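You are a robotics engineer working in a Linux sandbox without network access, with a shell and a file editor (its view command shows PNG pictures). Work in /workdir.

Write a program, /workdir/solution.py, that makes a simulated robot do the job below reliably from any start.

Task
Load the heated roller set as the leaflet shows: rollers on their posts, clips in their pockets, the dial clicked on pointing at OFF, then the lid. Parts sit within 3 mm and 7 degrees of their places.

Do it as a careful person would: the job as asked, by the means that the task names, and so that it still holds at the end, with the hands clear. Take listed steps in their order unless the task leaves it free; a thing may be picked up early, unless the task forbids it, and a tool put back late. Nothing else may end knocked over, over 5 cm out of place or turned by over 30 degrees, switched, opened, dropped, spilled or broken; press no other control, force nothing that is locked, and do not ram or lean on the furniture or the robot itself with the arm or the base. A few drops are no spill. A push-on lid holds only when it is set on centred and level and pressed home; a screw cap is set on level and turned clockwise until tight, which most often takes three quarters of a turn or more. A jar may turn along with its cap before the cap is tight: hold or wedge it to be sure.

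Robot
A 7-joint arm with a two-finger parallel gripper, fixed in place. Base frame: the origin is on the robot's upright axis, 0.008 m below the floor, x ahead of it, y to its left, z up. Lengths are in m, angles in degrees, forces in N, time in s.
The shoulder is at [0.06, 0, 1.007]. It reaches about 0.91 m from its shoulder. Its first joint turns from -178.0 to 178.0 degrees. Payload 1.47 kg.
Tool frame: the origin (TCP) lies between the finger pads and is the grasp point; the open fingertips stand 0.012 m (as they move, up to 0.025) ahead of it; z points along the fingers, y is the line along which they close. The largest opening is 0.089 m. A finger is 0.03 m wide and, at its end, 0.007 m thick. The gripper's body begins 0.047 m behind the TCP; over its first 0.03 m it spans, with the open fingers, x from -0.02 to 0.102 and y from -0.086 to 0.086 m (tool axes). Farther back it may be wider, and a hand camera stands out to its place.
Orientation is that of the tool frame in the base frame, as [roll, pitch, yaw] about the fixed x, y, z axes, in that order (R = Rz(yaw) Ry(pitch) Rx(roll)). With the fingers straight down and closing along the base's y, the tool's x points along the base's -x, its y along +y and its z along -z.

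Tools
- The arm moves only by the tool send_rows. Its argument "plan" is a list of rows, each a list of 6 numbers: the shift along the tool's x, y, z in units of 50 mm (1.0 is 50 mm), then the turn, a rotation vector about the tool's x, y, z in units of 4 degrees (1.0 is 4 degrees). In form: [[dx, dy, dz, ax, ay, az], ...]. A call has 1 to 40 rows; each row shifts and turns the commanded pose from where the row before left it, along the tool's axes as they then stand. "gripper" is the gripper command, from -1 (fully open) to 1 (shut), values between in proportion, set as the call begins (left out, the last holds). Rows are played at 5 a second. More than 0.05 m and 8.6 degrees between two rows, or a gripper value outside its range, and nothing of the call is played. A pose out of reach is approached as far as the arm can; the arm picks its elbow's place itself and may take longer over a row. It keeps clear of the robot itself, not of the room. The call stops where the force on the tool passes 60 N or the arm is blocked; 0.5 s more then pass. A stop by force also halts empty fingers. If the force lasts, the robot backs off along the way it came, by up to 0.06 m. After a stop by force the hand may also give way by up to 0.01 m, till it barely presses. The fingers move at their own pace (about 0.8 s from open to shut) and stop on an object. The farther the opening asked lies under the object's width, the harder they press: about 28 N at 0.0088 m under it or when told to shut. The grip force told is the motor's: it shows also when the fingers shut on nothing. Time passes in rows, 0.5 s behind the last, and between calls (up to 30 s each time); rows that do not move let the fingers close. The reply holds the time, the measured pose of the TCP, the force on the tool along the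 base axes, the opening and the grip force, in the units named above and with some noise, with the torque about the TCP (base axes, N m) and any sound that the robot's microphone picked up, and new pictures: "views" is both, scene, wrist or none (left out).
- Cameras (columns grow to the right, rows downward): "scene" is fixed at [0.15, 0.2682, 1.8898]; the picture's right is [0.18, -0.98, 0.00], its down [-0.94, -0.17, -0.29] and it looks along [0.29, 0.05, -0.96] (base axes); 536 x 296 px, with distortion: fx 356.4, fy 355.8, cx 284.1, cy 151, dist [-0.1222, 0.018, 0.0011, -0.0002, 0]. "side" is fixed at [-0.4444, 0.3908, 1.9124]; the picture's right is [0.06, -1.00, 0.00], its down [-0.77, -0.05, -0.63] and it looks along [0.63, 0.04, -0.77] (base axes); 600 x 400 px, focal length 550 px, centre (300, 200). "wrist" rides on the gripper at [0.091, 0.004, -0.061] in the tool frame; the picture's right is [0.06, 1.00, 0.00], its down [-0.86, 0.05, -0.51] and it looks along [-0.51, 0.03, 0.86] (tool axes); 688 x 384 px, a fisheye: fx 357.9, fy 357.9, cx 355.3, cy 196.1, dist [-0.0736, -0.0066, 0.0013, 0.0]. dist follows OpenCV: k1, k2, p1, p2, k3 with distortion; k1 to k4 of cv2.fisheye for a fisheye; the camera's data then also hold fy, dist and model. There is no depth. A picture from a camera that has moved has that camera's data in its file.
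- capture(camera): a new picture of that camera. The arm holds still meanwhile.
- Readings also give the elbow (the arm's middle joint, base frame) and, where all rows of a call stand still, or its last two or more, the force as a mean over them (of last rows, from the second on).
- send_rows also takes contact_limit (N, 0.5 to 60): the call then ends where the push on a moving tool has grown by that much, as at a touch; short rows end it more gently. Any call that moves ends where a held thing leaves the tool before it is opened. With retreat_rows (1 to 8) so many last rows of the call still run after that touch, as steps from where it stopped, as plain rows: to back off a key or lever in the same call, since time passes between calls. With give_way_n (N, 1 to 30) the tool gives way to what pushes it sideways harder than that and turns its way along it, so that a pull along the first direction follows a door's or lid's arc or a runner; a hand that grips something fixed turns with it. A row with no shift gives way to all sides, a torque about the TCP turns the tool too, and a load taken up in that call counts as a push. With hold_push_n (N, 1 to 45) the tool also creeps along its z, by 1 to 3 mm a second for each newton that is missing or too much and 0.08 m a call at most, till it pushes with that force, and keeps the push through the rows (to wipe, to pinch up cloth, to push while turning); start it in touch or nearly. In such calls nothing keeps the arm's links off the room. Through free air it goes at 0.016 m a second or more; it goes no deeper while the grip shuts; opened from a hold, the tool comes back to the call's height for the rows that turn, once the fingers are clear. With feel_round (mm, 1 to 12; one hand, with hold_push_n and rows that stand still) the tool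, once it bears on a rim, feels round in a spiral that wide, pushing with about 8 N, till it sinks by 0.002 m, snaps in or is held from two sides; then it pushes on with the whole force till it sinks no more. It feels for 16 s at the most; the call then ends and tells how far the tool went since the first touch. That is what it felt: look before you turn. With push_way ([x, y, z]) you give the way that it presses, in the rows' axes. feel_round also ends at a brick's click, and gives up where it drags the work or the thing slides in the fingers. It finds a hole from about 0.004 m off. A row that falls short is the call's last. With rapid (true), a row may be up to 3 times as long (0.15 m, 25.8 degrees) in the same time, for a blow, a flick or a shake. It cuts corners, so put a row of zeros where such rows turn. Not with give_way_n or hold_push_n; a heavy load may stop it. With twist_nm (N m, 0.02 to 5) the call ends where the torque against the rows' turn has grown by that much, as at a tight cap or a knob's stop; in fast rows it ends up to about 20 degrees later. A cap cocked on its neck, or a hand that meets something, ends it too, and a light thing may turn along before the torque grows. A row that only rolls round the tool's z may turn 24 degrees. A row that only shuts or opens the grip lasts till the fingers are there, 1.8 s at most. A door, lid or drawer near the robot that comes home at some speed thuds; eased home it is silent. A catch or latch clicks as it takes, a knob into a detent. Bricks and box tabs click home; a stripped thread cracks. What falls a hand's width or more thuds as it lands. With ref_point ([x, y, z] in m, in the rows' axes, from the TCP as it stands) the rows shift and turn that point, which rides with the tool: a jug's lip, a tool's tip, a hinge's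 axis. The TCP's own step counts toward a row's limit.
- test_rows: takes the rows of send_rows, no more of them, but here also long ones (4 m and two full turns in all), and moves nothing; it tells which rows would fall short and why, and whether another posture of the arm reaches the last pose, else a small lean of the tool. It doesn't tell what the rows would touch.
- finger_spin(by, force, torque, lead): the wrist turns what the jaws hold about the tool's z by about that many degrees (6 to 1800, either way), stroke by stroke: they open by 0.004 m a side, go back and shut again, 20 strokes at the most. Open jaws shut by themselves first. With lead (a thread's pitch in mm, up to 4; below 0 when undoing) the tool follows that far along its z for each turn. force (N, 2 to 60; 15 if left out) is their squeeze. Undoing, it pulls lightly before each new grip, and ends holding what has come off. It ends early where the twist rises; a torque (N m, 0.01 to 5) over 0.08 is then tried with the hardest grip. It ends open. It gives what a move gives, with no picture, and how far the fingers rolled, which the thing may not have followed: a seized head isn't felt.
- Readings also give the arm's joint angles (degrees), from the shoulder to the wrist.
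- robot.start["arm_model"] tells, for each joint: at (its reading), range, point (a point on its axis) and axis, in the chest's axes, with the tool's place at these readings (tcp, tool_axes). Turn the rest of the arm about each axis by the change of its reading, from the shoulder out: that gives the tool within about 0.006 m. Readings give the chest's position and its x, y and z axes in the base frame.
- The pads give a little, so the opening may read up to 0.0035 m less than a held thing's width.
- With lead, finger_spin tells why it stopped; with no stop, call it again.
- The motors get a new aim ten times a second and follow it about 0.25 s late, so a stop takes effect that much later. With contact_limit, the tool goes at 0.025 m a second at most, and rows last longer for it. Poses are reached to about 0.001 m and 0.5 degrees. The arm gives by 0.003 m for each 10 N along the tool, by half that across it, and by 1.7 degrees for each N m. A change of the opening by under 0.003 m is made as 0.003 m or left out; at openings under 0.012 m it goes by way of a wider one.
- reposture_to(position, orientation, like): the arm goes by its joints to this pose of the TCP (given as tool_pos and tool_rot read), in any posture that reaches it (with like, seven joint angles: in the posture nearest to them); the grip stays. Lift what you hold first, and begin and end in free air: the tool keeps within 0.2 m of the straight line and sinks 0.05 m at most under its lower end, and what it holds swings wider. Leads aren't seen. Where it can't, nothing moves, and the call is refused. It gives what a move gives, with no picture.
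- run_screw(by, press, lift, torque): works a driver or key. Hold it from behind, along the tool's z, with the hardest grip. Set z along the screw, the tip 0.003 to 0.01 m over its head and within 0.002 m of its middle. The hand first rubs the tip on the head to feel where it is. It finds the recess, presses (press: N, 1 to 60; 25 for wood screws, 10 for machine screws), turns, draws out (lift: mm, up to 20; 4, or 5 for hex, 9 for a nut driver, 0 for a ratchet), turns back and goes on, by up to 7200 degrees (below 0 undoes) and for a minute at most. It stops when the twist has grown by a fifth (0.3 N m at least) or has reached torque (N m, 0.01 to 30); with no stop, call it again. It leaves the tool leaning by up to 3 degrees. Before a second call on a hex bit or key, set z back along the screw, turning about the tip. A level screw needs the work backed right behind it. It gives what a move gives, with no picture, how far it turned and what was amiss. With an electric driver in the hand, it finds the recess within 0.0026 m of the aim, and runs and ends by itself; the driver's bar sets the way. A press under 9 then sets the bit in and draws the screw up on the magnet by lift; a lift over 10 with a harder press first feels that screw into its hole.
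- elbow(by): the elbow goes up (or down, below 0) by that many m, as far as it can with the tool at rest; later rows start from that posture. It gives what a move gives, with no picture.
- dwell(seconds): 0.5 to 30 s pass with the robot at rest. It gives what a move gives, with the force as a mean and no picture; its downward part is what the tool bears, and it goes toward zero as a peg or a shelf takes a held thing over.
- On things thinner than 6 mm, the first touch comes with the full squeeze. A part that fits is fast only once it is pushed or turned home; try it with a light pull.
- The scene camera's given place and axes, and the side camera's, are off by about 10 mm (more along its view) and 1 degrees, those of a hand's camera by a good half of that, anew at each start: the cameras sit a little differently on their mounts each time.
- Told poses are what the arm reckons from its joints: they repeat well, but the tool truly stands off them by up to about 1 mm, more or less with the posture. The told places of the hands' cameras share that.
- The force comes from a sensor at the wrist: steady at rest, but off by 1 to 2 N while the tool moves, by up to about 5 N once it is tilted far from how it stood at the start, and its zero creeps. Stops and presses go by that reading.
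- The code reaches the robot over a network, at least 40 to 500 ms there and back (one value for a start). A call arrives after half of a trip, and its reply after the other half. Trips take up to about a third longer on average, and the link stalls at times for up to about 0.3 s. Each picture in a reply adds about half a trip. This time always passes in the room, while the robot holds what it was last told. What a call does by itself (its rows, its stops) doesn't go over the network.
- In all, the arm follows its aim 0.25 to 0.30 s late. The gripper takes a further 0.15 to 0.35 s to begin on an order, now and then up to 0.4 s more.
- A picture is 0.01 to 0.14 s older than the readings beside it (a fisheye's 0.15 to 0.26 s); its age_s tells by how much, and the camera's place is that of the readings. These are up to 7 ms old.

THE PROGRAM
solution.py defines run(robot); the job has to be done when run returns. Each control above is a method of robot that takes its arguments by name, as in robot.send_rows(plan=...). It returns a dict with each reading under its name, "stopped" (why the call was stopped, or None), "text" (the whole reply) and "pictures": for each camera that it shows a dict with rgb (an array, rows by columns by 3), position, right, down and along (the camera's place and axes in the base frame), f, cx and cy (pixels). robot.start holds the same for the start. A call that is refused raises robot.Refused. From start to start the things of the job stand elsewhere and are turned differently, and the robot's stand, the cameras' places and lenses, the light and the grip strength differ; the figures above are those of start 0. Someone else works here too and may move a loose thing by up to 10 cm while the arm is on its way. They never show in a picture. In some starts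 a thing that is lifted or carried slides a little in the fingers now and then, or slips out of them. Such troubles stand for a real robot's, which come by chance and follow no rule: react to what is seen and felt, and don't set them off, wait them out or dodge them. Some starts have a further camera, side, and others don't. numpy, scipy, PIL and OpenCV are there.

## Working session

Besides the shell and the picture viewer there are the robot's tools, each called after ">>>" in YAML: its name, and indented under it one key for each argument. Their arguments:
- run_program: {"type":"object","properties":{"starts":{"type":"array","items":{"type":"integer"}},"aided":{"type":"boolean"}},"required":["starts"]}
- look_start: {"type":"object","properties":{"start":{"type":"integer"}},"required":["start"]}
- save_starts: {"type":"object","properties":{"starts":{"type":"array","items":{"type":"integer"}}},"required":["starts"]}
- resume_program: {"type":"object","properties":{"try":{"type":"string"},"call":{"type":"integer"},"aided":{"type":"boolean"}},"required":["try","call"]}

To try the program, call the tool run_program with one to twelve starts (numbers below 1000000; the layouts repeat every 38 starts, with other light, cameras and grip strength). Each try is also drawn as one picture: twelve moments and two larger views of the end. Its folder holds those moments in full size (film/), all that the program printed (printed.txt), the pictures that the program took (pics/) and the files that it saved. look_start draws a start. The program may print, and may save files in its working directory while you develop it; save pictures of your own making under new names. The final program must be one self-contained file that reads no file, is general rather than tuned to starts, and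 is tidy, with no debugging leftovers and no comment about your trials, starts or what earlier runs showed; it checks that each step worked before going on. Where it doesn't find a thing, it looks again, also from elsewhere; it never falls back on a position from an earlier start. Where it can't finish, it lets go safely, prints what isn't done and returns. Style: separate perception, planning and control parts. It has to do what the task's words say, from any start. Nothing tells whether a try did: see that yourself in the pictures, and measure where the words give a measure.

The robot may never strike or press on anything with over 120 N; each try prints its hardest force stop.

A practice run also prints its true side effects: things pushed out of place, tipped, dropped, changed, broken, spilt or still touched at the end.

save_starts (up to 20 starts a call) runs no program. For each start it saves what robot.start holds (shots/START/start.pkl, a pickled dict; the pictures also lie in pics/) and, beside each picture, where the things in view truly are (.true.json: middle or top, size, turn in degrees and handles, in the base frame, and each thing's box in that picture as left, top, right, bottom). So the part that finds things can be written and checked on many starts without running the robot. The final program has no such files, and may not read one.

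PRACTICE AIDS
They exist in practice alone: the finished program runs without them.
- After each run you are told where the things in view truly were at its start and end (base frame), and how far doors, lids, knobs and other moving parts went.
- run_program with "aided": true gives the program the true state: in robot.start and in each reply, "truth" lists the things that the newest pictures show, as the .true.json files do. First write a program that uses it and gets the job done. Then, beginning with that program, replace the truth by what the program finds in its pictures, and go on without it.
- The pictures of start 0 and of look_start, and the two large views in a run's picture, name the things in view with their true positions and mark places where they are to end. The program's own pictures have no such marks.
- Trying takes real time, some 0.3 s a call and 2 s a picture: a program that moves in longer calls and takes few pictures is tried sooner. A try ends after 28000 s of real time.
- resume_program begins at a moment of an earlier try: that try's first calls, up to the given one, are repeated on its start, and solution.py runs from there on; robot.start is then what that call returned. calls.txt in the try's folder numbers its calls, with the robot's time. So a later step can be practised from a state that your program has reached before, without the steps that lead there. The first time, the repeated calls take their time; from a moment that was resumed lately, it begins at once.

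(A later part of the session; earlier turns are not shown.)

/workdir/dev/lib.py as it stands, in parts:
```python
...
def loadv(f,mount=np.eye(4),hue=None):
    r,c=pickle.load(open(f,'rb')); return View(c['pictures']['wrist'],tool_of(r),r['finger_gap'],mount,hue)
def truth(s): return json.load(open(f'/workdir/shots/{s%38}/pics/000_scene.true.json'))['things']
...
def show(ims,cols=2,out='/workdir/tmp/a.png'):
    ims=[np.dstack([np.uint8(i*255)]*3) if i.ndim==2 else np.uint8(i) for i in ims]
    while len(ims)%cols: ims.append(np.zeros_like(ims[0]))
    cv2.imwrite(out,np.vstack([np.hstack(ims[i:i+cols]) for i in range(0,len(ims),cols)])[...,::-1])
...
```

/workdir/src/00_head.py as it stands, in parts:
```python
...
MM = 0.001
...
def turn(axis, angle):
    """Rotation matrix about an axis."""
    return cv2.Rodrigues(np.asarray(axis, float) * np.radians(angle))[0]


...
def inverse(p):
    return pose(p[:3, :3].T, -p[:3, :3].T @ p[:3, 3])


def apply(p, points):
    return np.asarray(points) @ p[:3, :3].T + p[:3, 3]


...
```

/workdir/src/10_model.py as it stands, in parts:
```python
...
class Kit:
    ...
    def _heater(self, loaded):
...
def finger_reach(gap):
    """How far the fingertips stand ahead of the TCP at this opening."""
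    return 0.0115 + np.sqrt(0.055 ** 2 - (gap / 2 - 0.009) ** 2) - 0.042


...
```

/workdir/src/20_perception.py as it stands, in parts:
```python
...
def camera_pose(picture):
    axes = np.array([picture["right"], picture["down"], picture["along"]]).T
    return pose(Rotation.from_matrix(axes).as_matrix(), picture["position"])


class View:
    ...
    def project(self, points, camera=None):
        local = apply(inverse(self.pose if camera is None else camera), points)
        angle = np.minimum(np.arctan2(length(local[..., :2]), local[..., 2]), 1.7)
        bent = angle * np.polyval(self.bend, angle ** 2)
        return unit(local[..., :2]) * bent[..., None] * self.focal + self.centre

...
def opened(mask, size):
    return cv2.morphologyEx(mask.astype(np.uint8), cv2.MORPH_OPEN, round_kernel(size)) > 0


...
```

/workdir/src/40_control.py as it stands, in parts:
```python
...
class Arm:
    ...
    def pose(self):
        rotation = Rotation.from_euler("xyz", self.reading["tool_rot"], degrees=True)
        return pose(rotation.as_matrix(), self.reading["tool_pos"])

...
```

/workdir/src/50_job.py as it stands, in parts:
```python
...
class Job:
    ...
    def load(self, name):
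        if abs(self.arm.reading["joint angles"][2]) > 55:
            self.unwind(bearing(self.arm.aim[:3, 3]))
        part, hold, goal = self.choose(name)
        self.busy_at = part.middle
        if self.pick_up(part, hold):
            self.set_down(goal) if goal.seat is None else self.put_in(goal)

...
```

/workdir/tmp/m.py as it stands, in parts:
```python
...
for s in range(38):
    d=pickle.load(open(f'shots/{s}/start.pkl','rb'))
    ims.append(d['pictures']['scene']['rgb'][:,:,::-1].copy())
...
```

View /workdir/tmp/a.png

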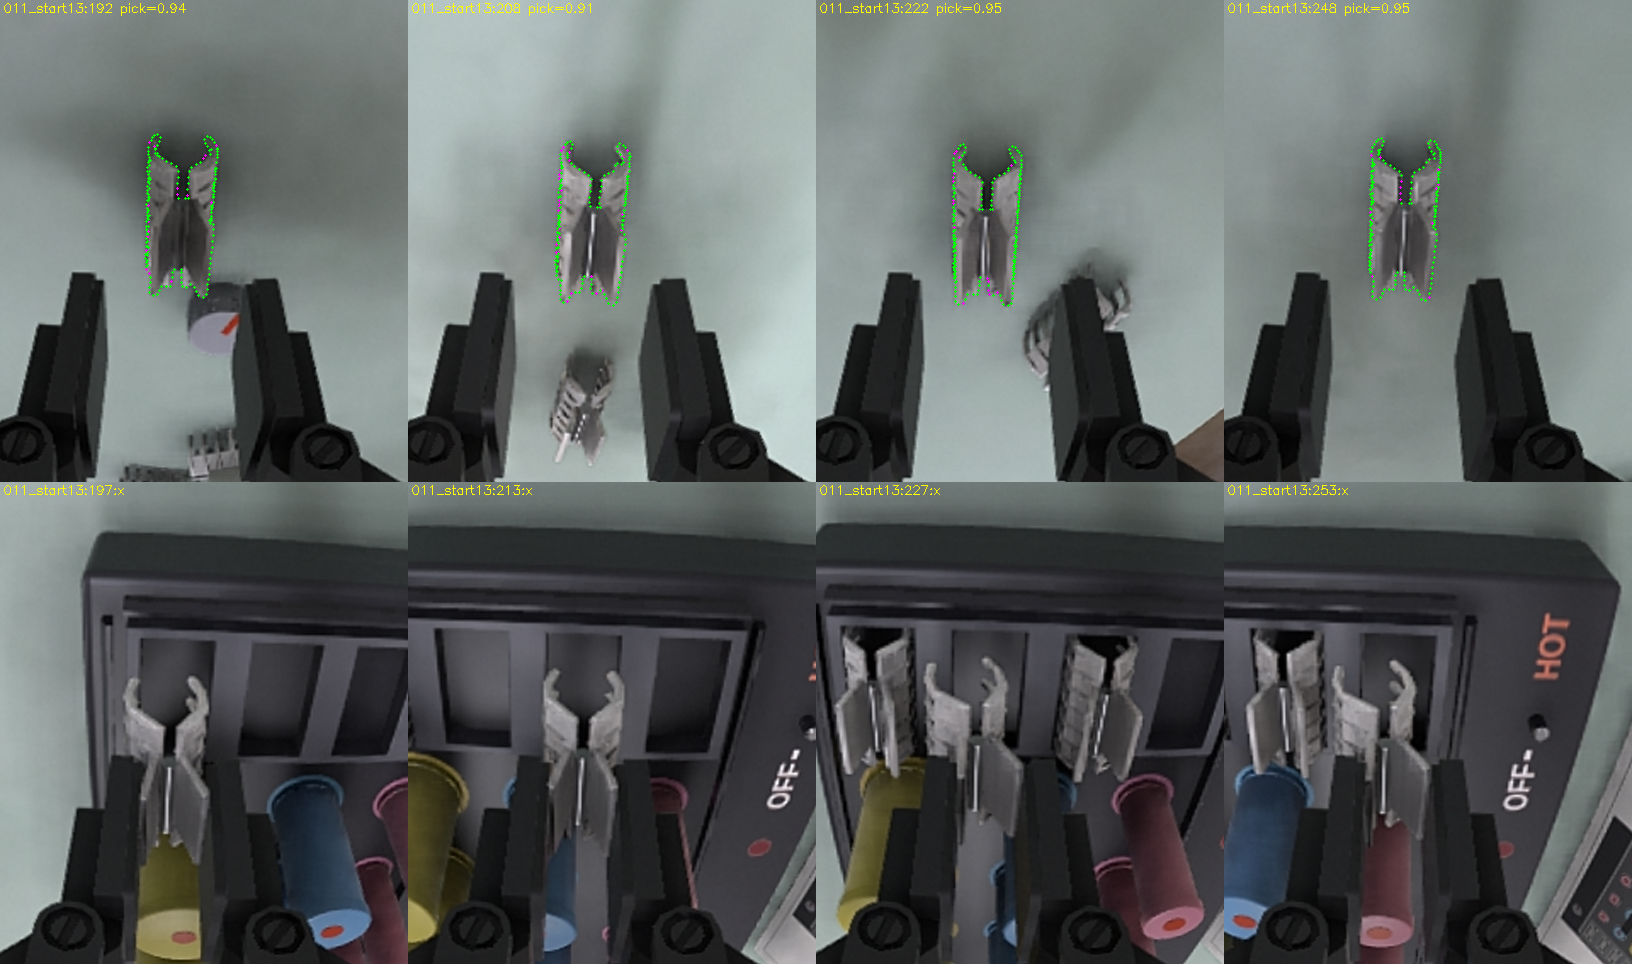

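```bash
cd /workdir && cat > tmp/t.py <<'EOF'
exec(open('/workdir/dev/lib.py').read())
cal=pickle.load(open('runs/011_start13/cal.pkl','rb'))
ims=[]
for n in (248,24):
    v=loadv(f'runs/011_start13/p{n:04d}.pkl',cal[0],cal[3])
    r,c=pickle.load(open(f'runs/011_start13/p{n:04d}.pkl','rb')); gap=r['finger_gap']; print(gap)
    sc=5
    im=cv2.resize((255*(v.rgb/255)**0.5).astype(np.uint8),None,fx=sc,fy=sc,interpolation=cv2.INTER_CUBIC)
    tip=finger_reach(gap)
    for side in (1,-1):
      for d in range(0,61,5):
        for t in range(0,36,5):
            p=v.project(apply(v.tool,[0.015,side*(gap/2+t*MM),tip-d*MM]))
            cv2.circle(im,tuple(((p+.5)*sc-.5).round().astype(int)),2,(255,0,0) if d%10==0 and t%10==0 else (0,255,0),-1)
    ims.append(im[260*sc:,190*sc:510*sc])
show(ims,1)
EOF
python tmp/t.py
```

```text
0.0314
0.0499
```

View /workdir/tmp/a.png

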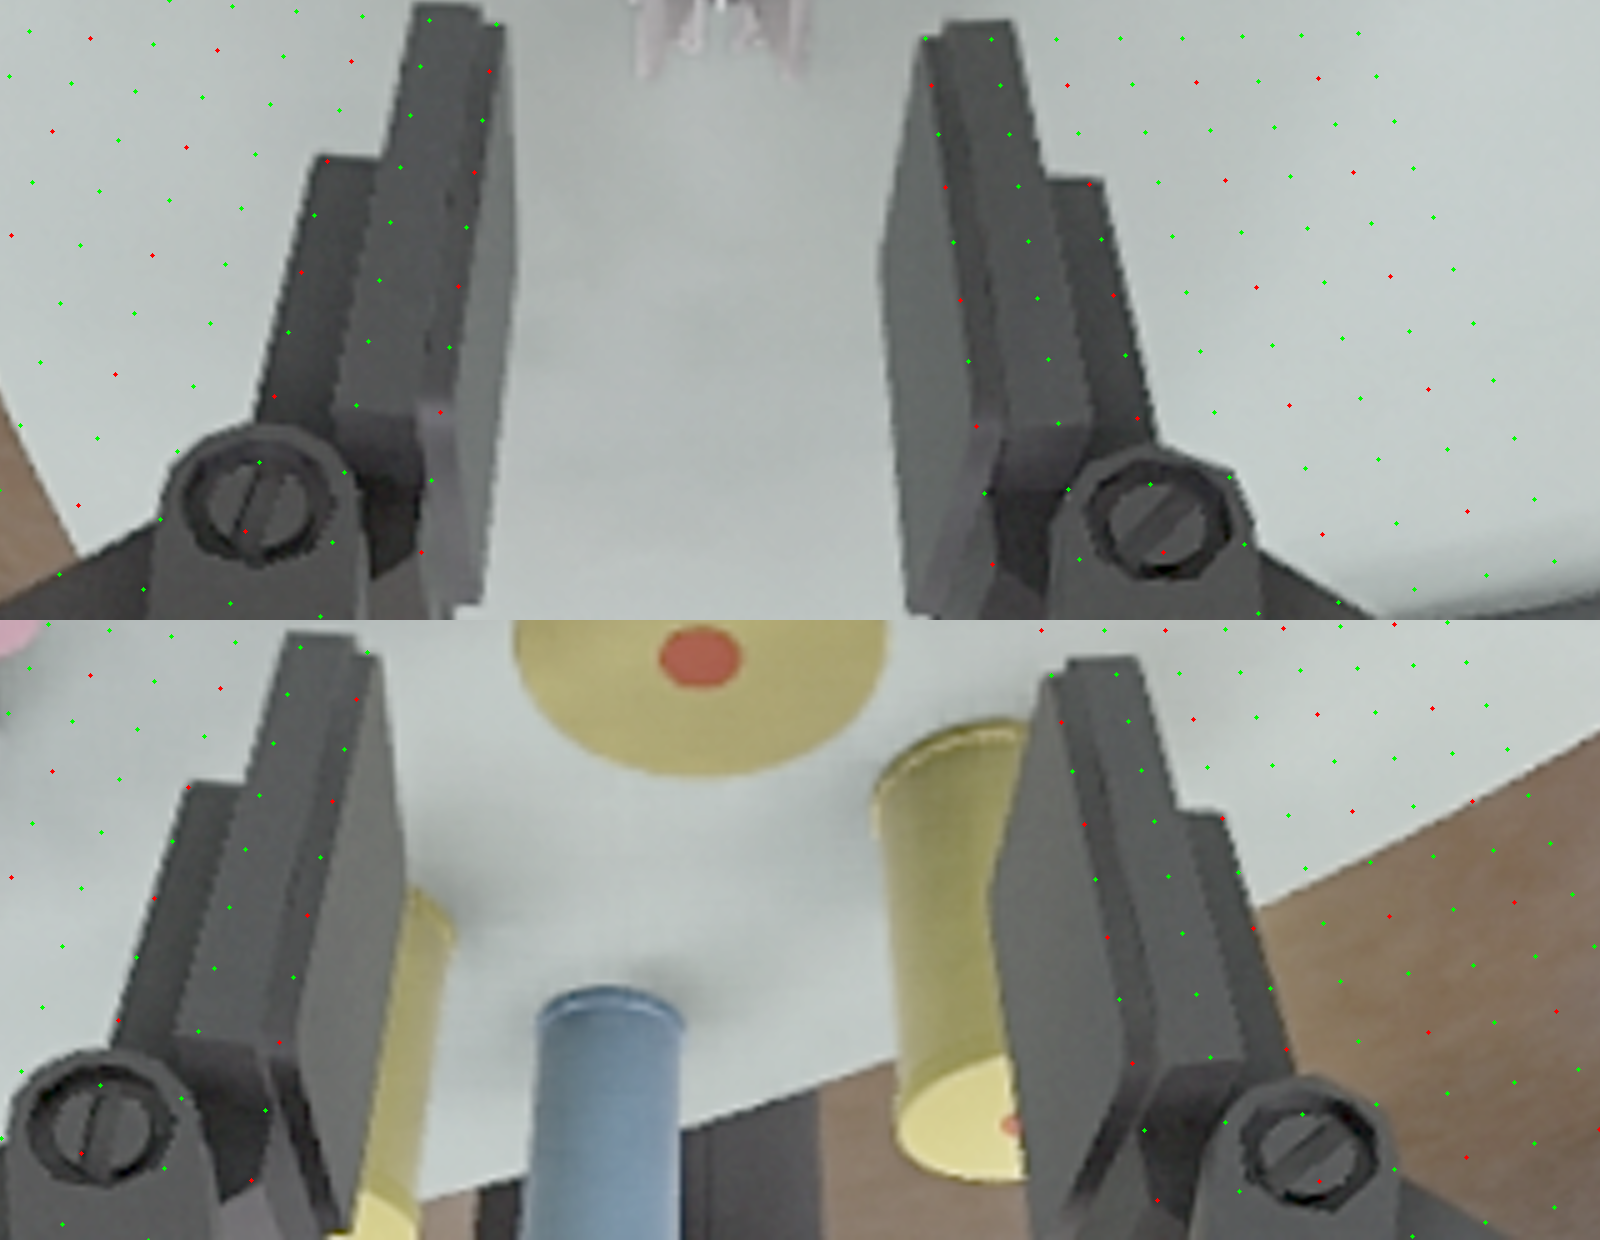

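```bash
cd /workdir && grep -B3 -A3 'choose lid' runs/011_start0/log.txt | head -8 | cut -c1-220; python tmp/f.py 2 1.15 011_start13:267 011_start0:255 011_start0:275 011_start0:279
```

```text
 pressed snap [-6.97 -4.19 25.75]
  #273 t=509.7 send6  p=[0.5028, 0.252, 0.8379] r=[-179.9, 0.1, 30.0] F=[-0.1, 0.2, -0.4] gap=0.0 g=22.4 q=[16, 18, 14, 118, -6, 45, 4]  
   miss [-0.23  0.2  -0.2 ] [ 0.2 -0.2 -0.1]
 choose lid 7.31 [0.89 0.08 0.8 ] True
  #274 t=514.6 send21 {'gripper': 0.29} p=[0.8797, 0.0727, 0.8868] r=[-179.5, -49.9, 39.1] F=[-0.14, 0.23, -0.24] gap=0.0319 g=0.0 q=[-18, 63, 34, 61, 15, 26, -61]  
   miss [ 0.24  0.56 -1.91] [ 0.24 -0.1   0.22]
  #275 picture ['wrist']
--
```

View /workdir/tmp/a.png

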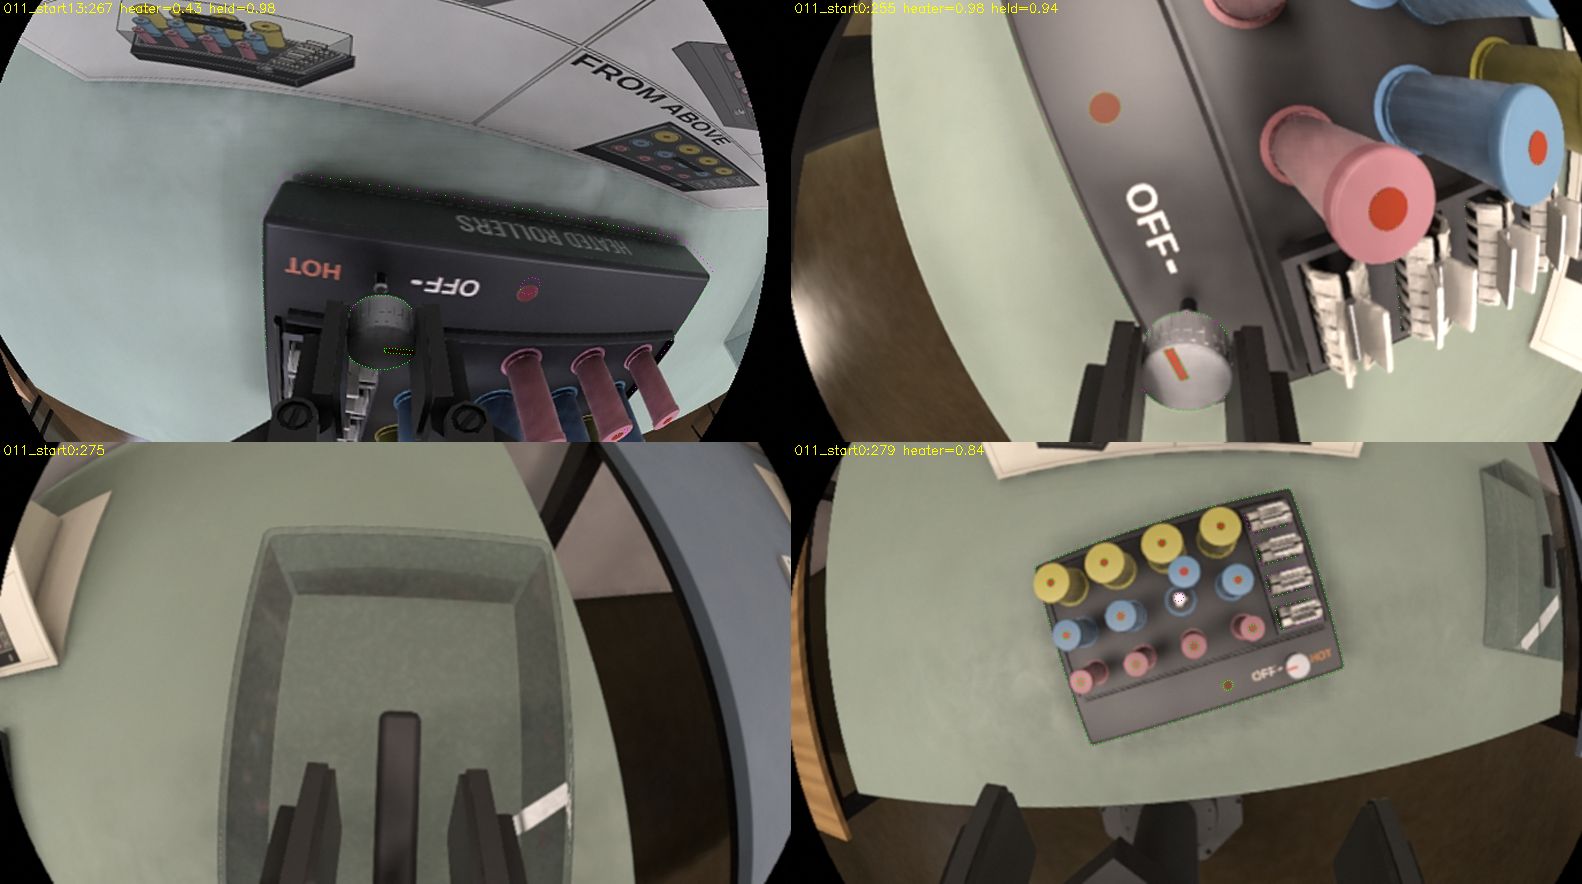

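```bash
cd /workdir && cat > tmp/t.py <<'EOF'
exec(open('/workdir/dev/lib.py').read())
ims=[]
for run,n in (('011_start0',255),('011_start13',213),('011_start13',260),('011_start0',213)):
    cal=pickle.load(open(f'runs/{run}/cal.pkl','rb'))
    v=loadv(f'runs/{run}/p{n:04d}.pkl',cal[0],cal[3]); H=pickle.load(open(f'runs/{run}/f{n:04d}_heater.pkl','rb'))[0]
    xs=np.arange(0,150,.2); ys=np.arange(-45,-110,-.2)
    P=np.stack([*np.meshgrid(xs,ys),np.full((len(ys),len(xs)),46.1)],-1)*cal[2]*MM
    px=v.project(apply(H,P)).astype(np.float32)
    im=cv2.remap(v.rgb,px[...,0],px[...,1],cv2.INTER_CUBIC).clip(0,255).astype(np.uint8)
    im[::25,::25]=(0,255,0); im[::50,::50]=(255,0,0); im[1::50,::50]=(255,0,0);im[::50,1::50]=(255,0,0)
    ims.append(im)
    g=im[...,1].astype(float); sub=g[150:210,325:400]; m=sub>(sub.max()+np.median(sub))/2
    m=opened(m,3); yy,xx=np.nonzero(m)
    if len(xx): print(xs[325+xx].min(),xs[325+xx].max(),ys[150+yy].min(),ys[150+yy].max())
show(ims,2)
EOF
python tmp/t.py; cat shots/0/pics/000_scene.true.json | head -c 700
```

```text
65.0 76.0 -82.20000000000053 -76.20000000000044
65.0 75.8 -82.40000000000053 -76.40000000000045
65.0 75.60000000000001 -82.40000000000053 -76.40000000000045
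65.0 75.60000000000001 -82.80000000000054 -77.00000000000045
{"time_s": 0.0, "things": [{"name": "roller heater", "centre": [0.468, 0.372, 0.793], "size": [0.286, 0.203, 0.09], "yaw": -27.0, "tilt": 0, "foot_top_z": [0.748, 0.838], "box": [219, 101, 322, 205]}, {"name": "large heated roller", "centre": [0.259, 0.411, 0.779], "size": [0.036, 0.036, 0.062], "yaw": -37.0, "tilt": 0, "foot_top_z": [0.748, 0.81], "box": [238, 204, 251, 218]}, {"name": "large heated roller", "centre": [0.331, 0.506, 0.779], "size": [0.036, 0.036, 0.062], "yaw": 177.0, "tilt": 0, "foot_top_z": [0.748, 0.81], "box": [214, 175, 228, 191]}, {"name": "large heated roller", "centre": [0.564, 0.085, 0.779], "size": [0.036, 0.036, 0.062], "yaw": 116.0, "tilt": 0, "foot_top_z": [0.7
```

View /workdir/tmp/a.png

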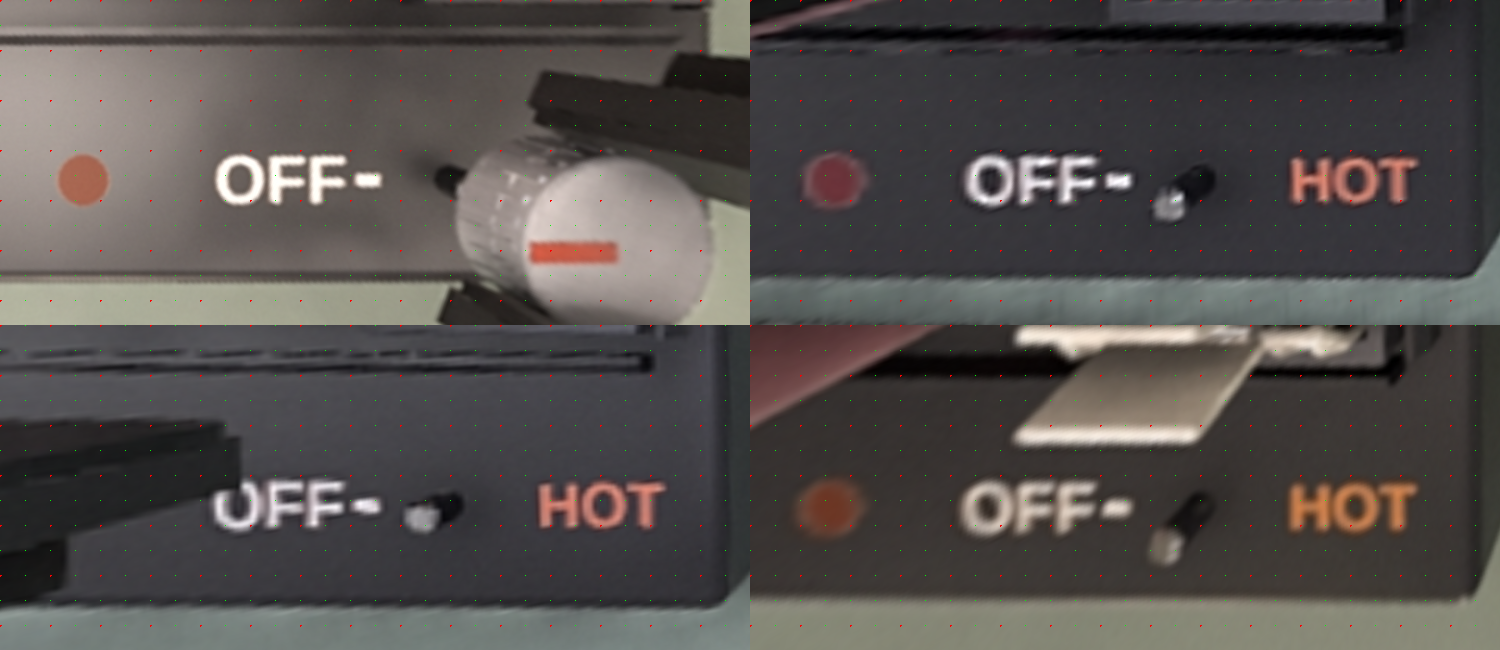

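```bash
cd /workdir && cat > tmp/t.py <<'EOF'
exec(open('/workdir/dev/lib.py').read())
ims=[]
for s in range(38):
    st=pickle.load(open(f'shots/{s}/start.pkl','rb')); p=st['pictures']['scene']; t=truth(s)[0]
    H=pose(turn(Z,t['yaw']),(*t['centre'][:2],t['foot_top_z'][0]))
    xs=np.arange(-170,180,1.6); ys=np.arange(135,-140,-1.6)
    P=apply(inverse(camera_pose(p))@H,np.stack([*np.meshgrid(xs,ys),np.full((len(ys),len(xs)),46.1)],-1)*MM)
    K=np.array([[p['f'],0,p['cx']],[0,p.get('fy',p['f']),p['cy']],[0,0,1]])
    px=cv2.projectPoints(P.reshape(-1,3),np.zeros(3),np.zeros(3),K,np.array(p.get('dist',[0]*5),float))[0].reshape(len(ys),len(xs),2).astype(np.float32)
    im=cv2.remap(np.asarray(p['rgb'],np.uint8),px[...,0],px[...,1],cv2.INTER_CUBIC); cv2.putText(im,str(s),(2,12),0,.45,(255,255,0)); ims.append(im)
show(ims,7)
EOF
python tmp/t.py
```

```text
(no output)
```

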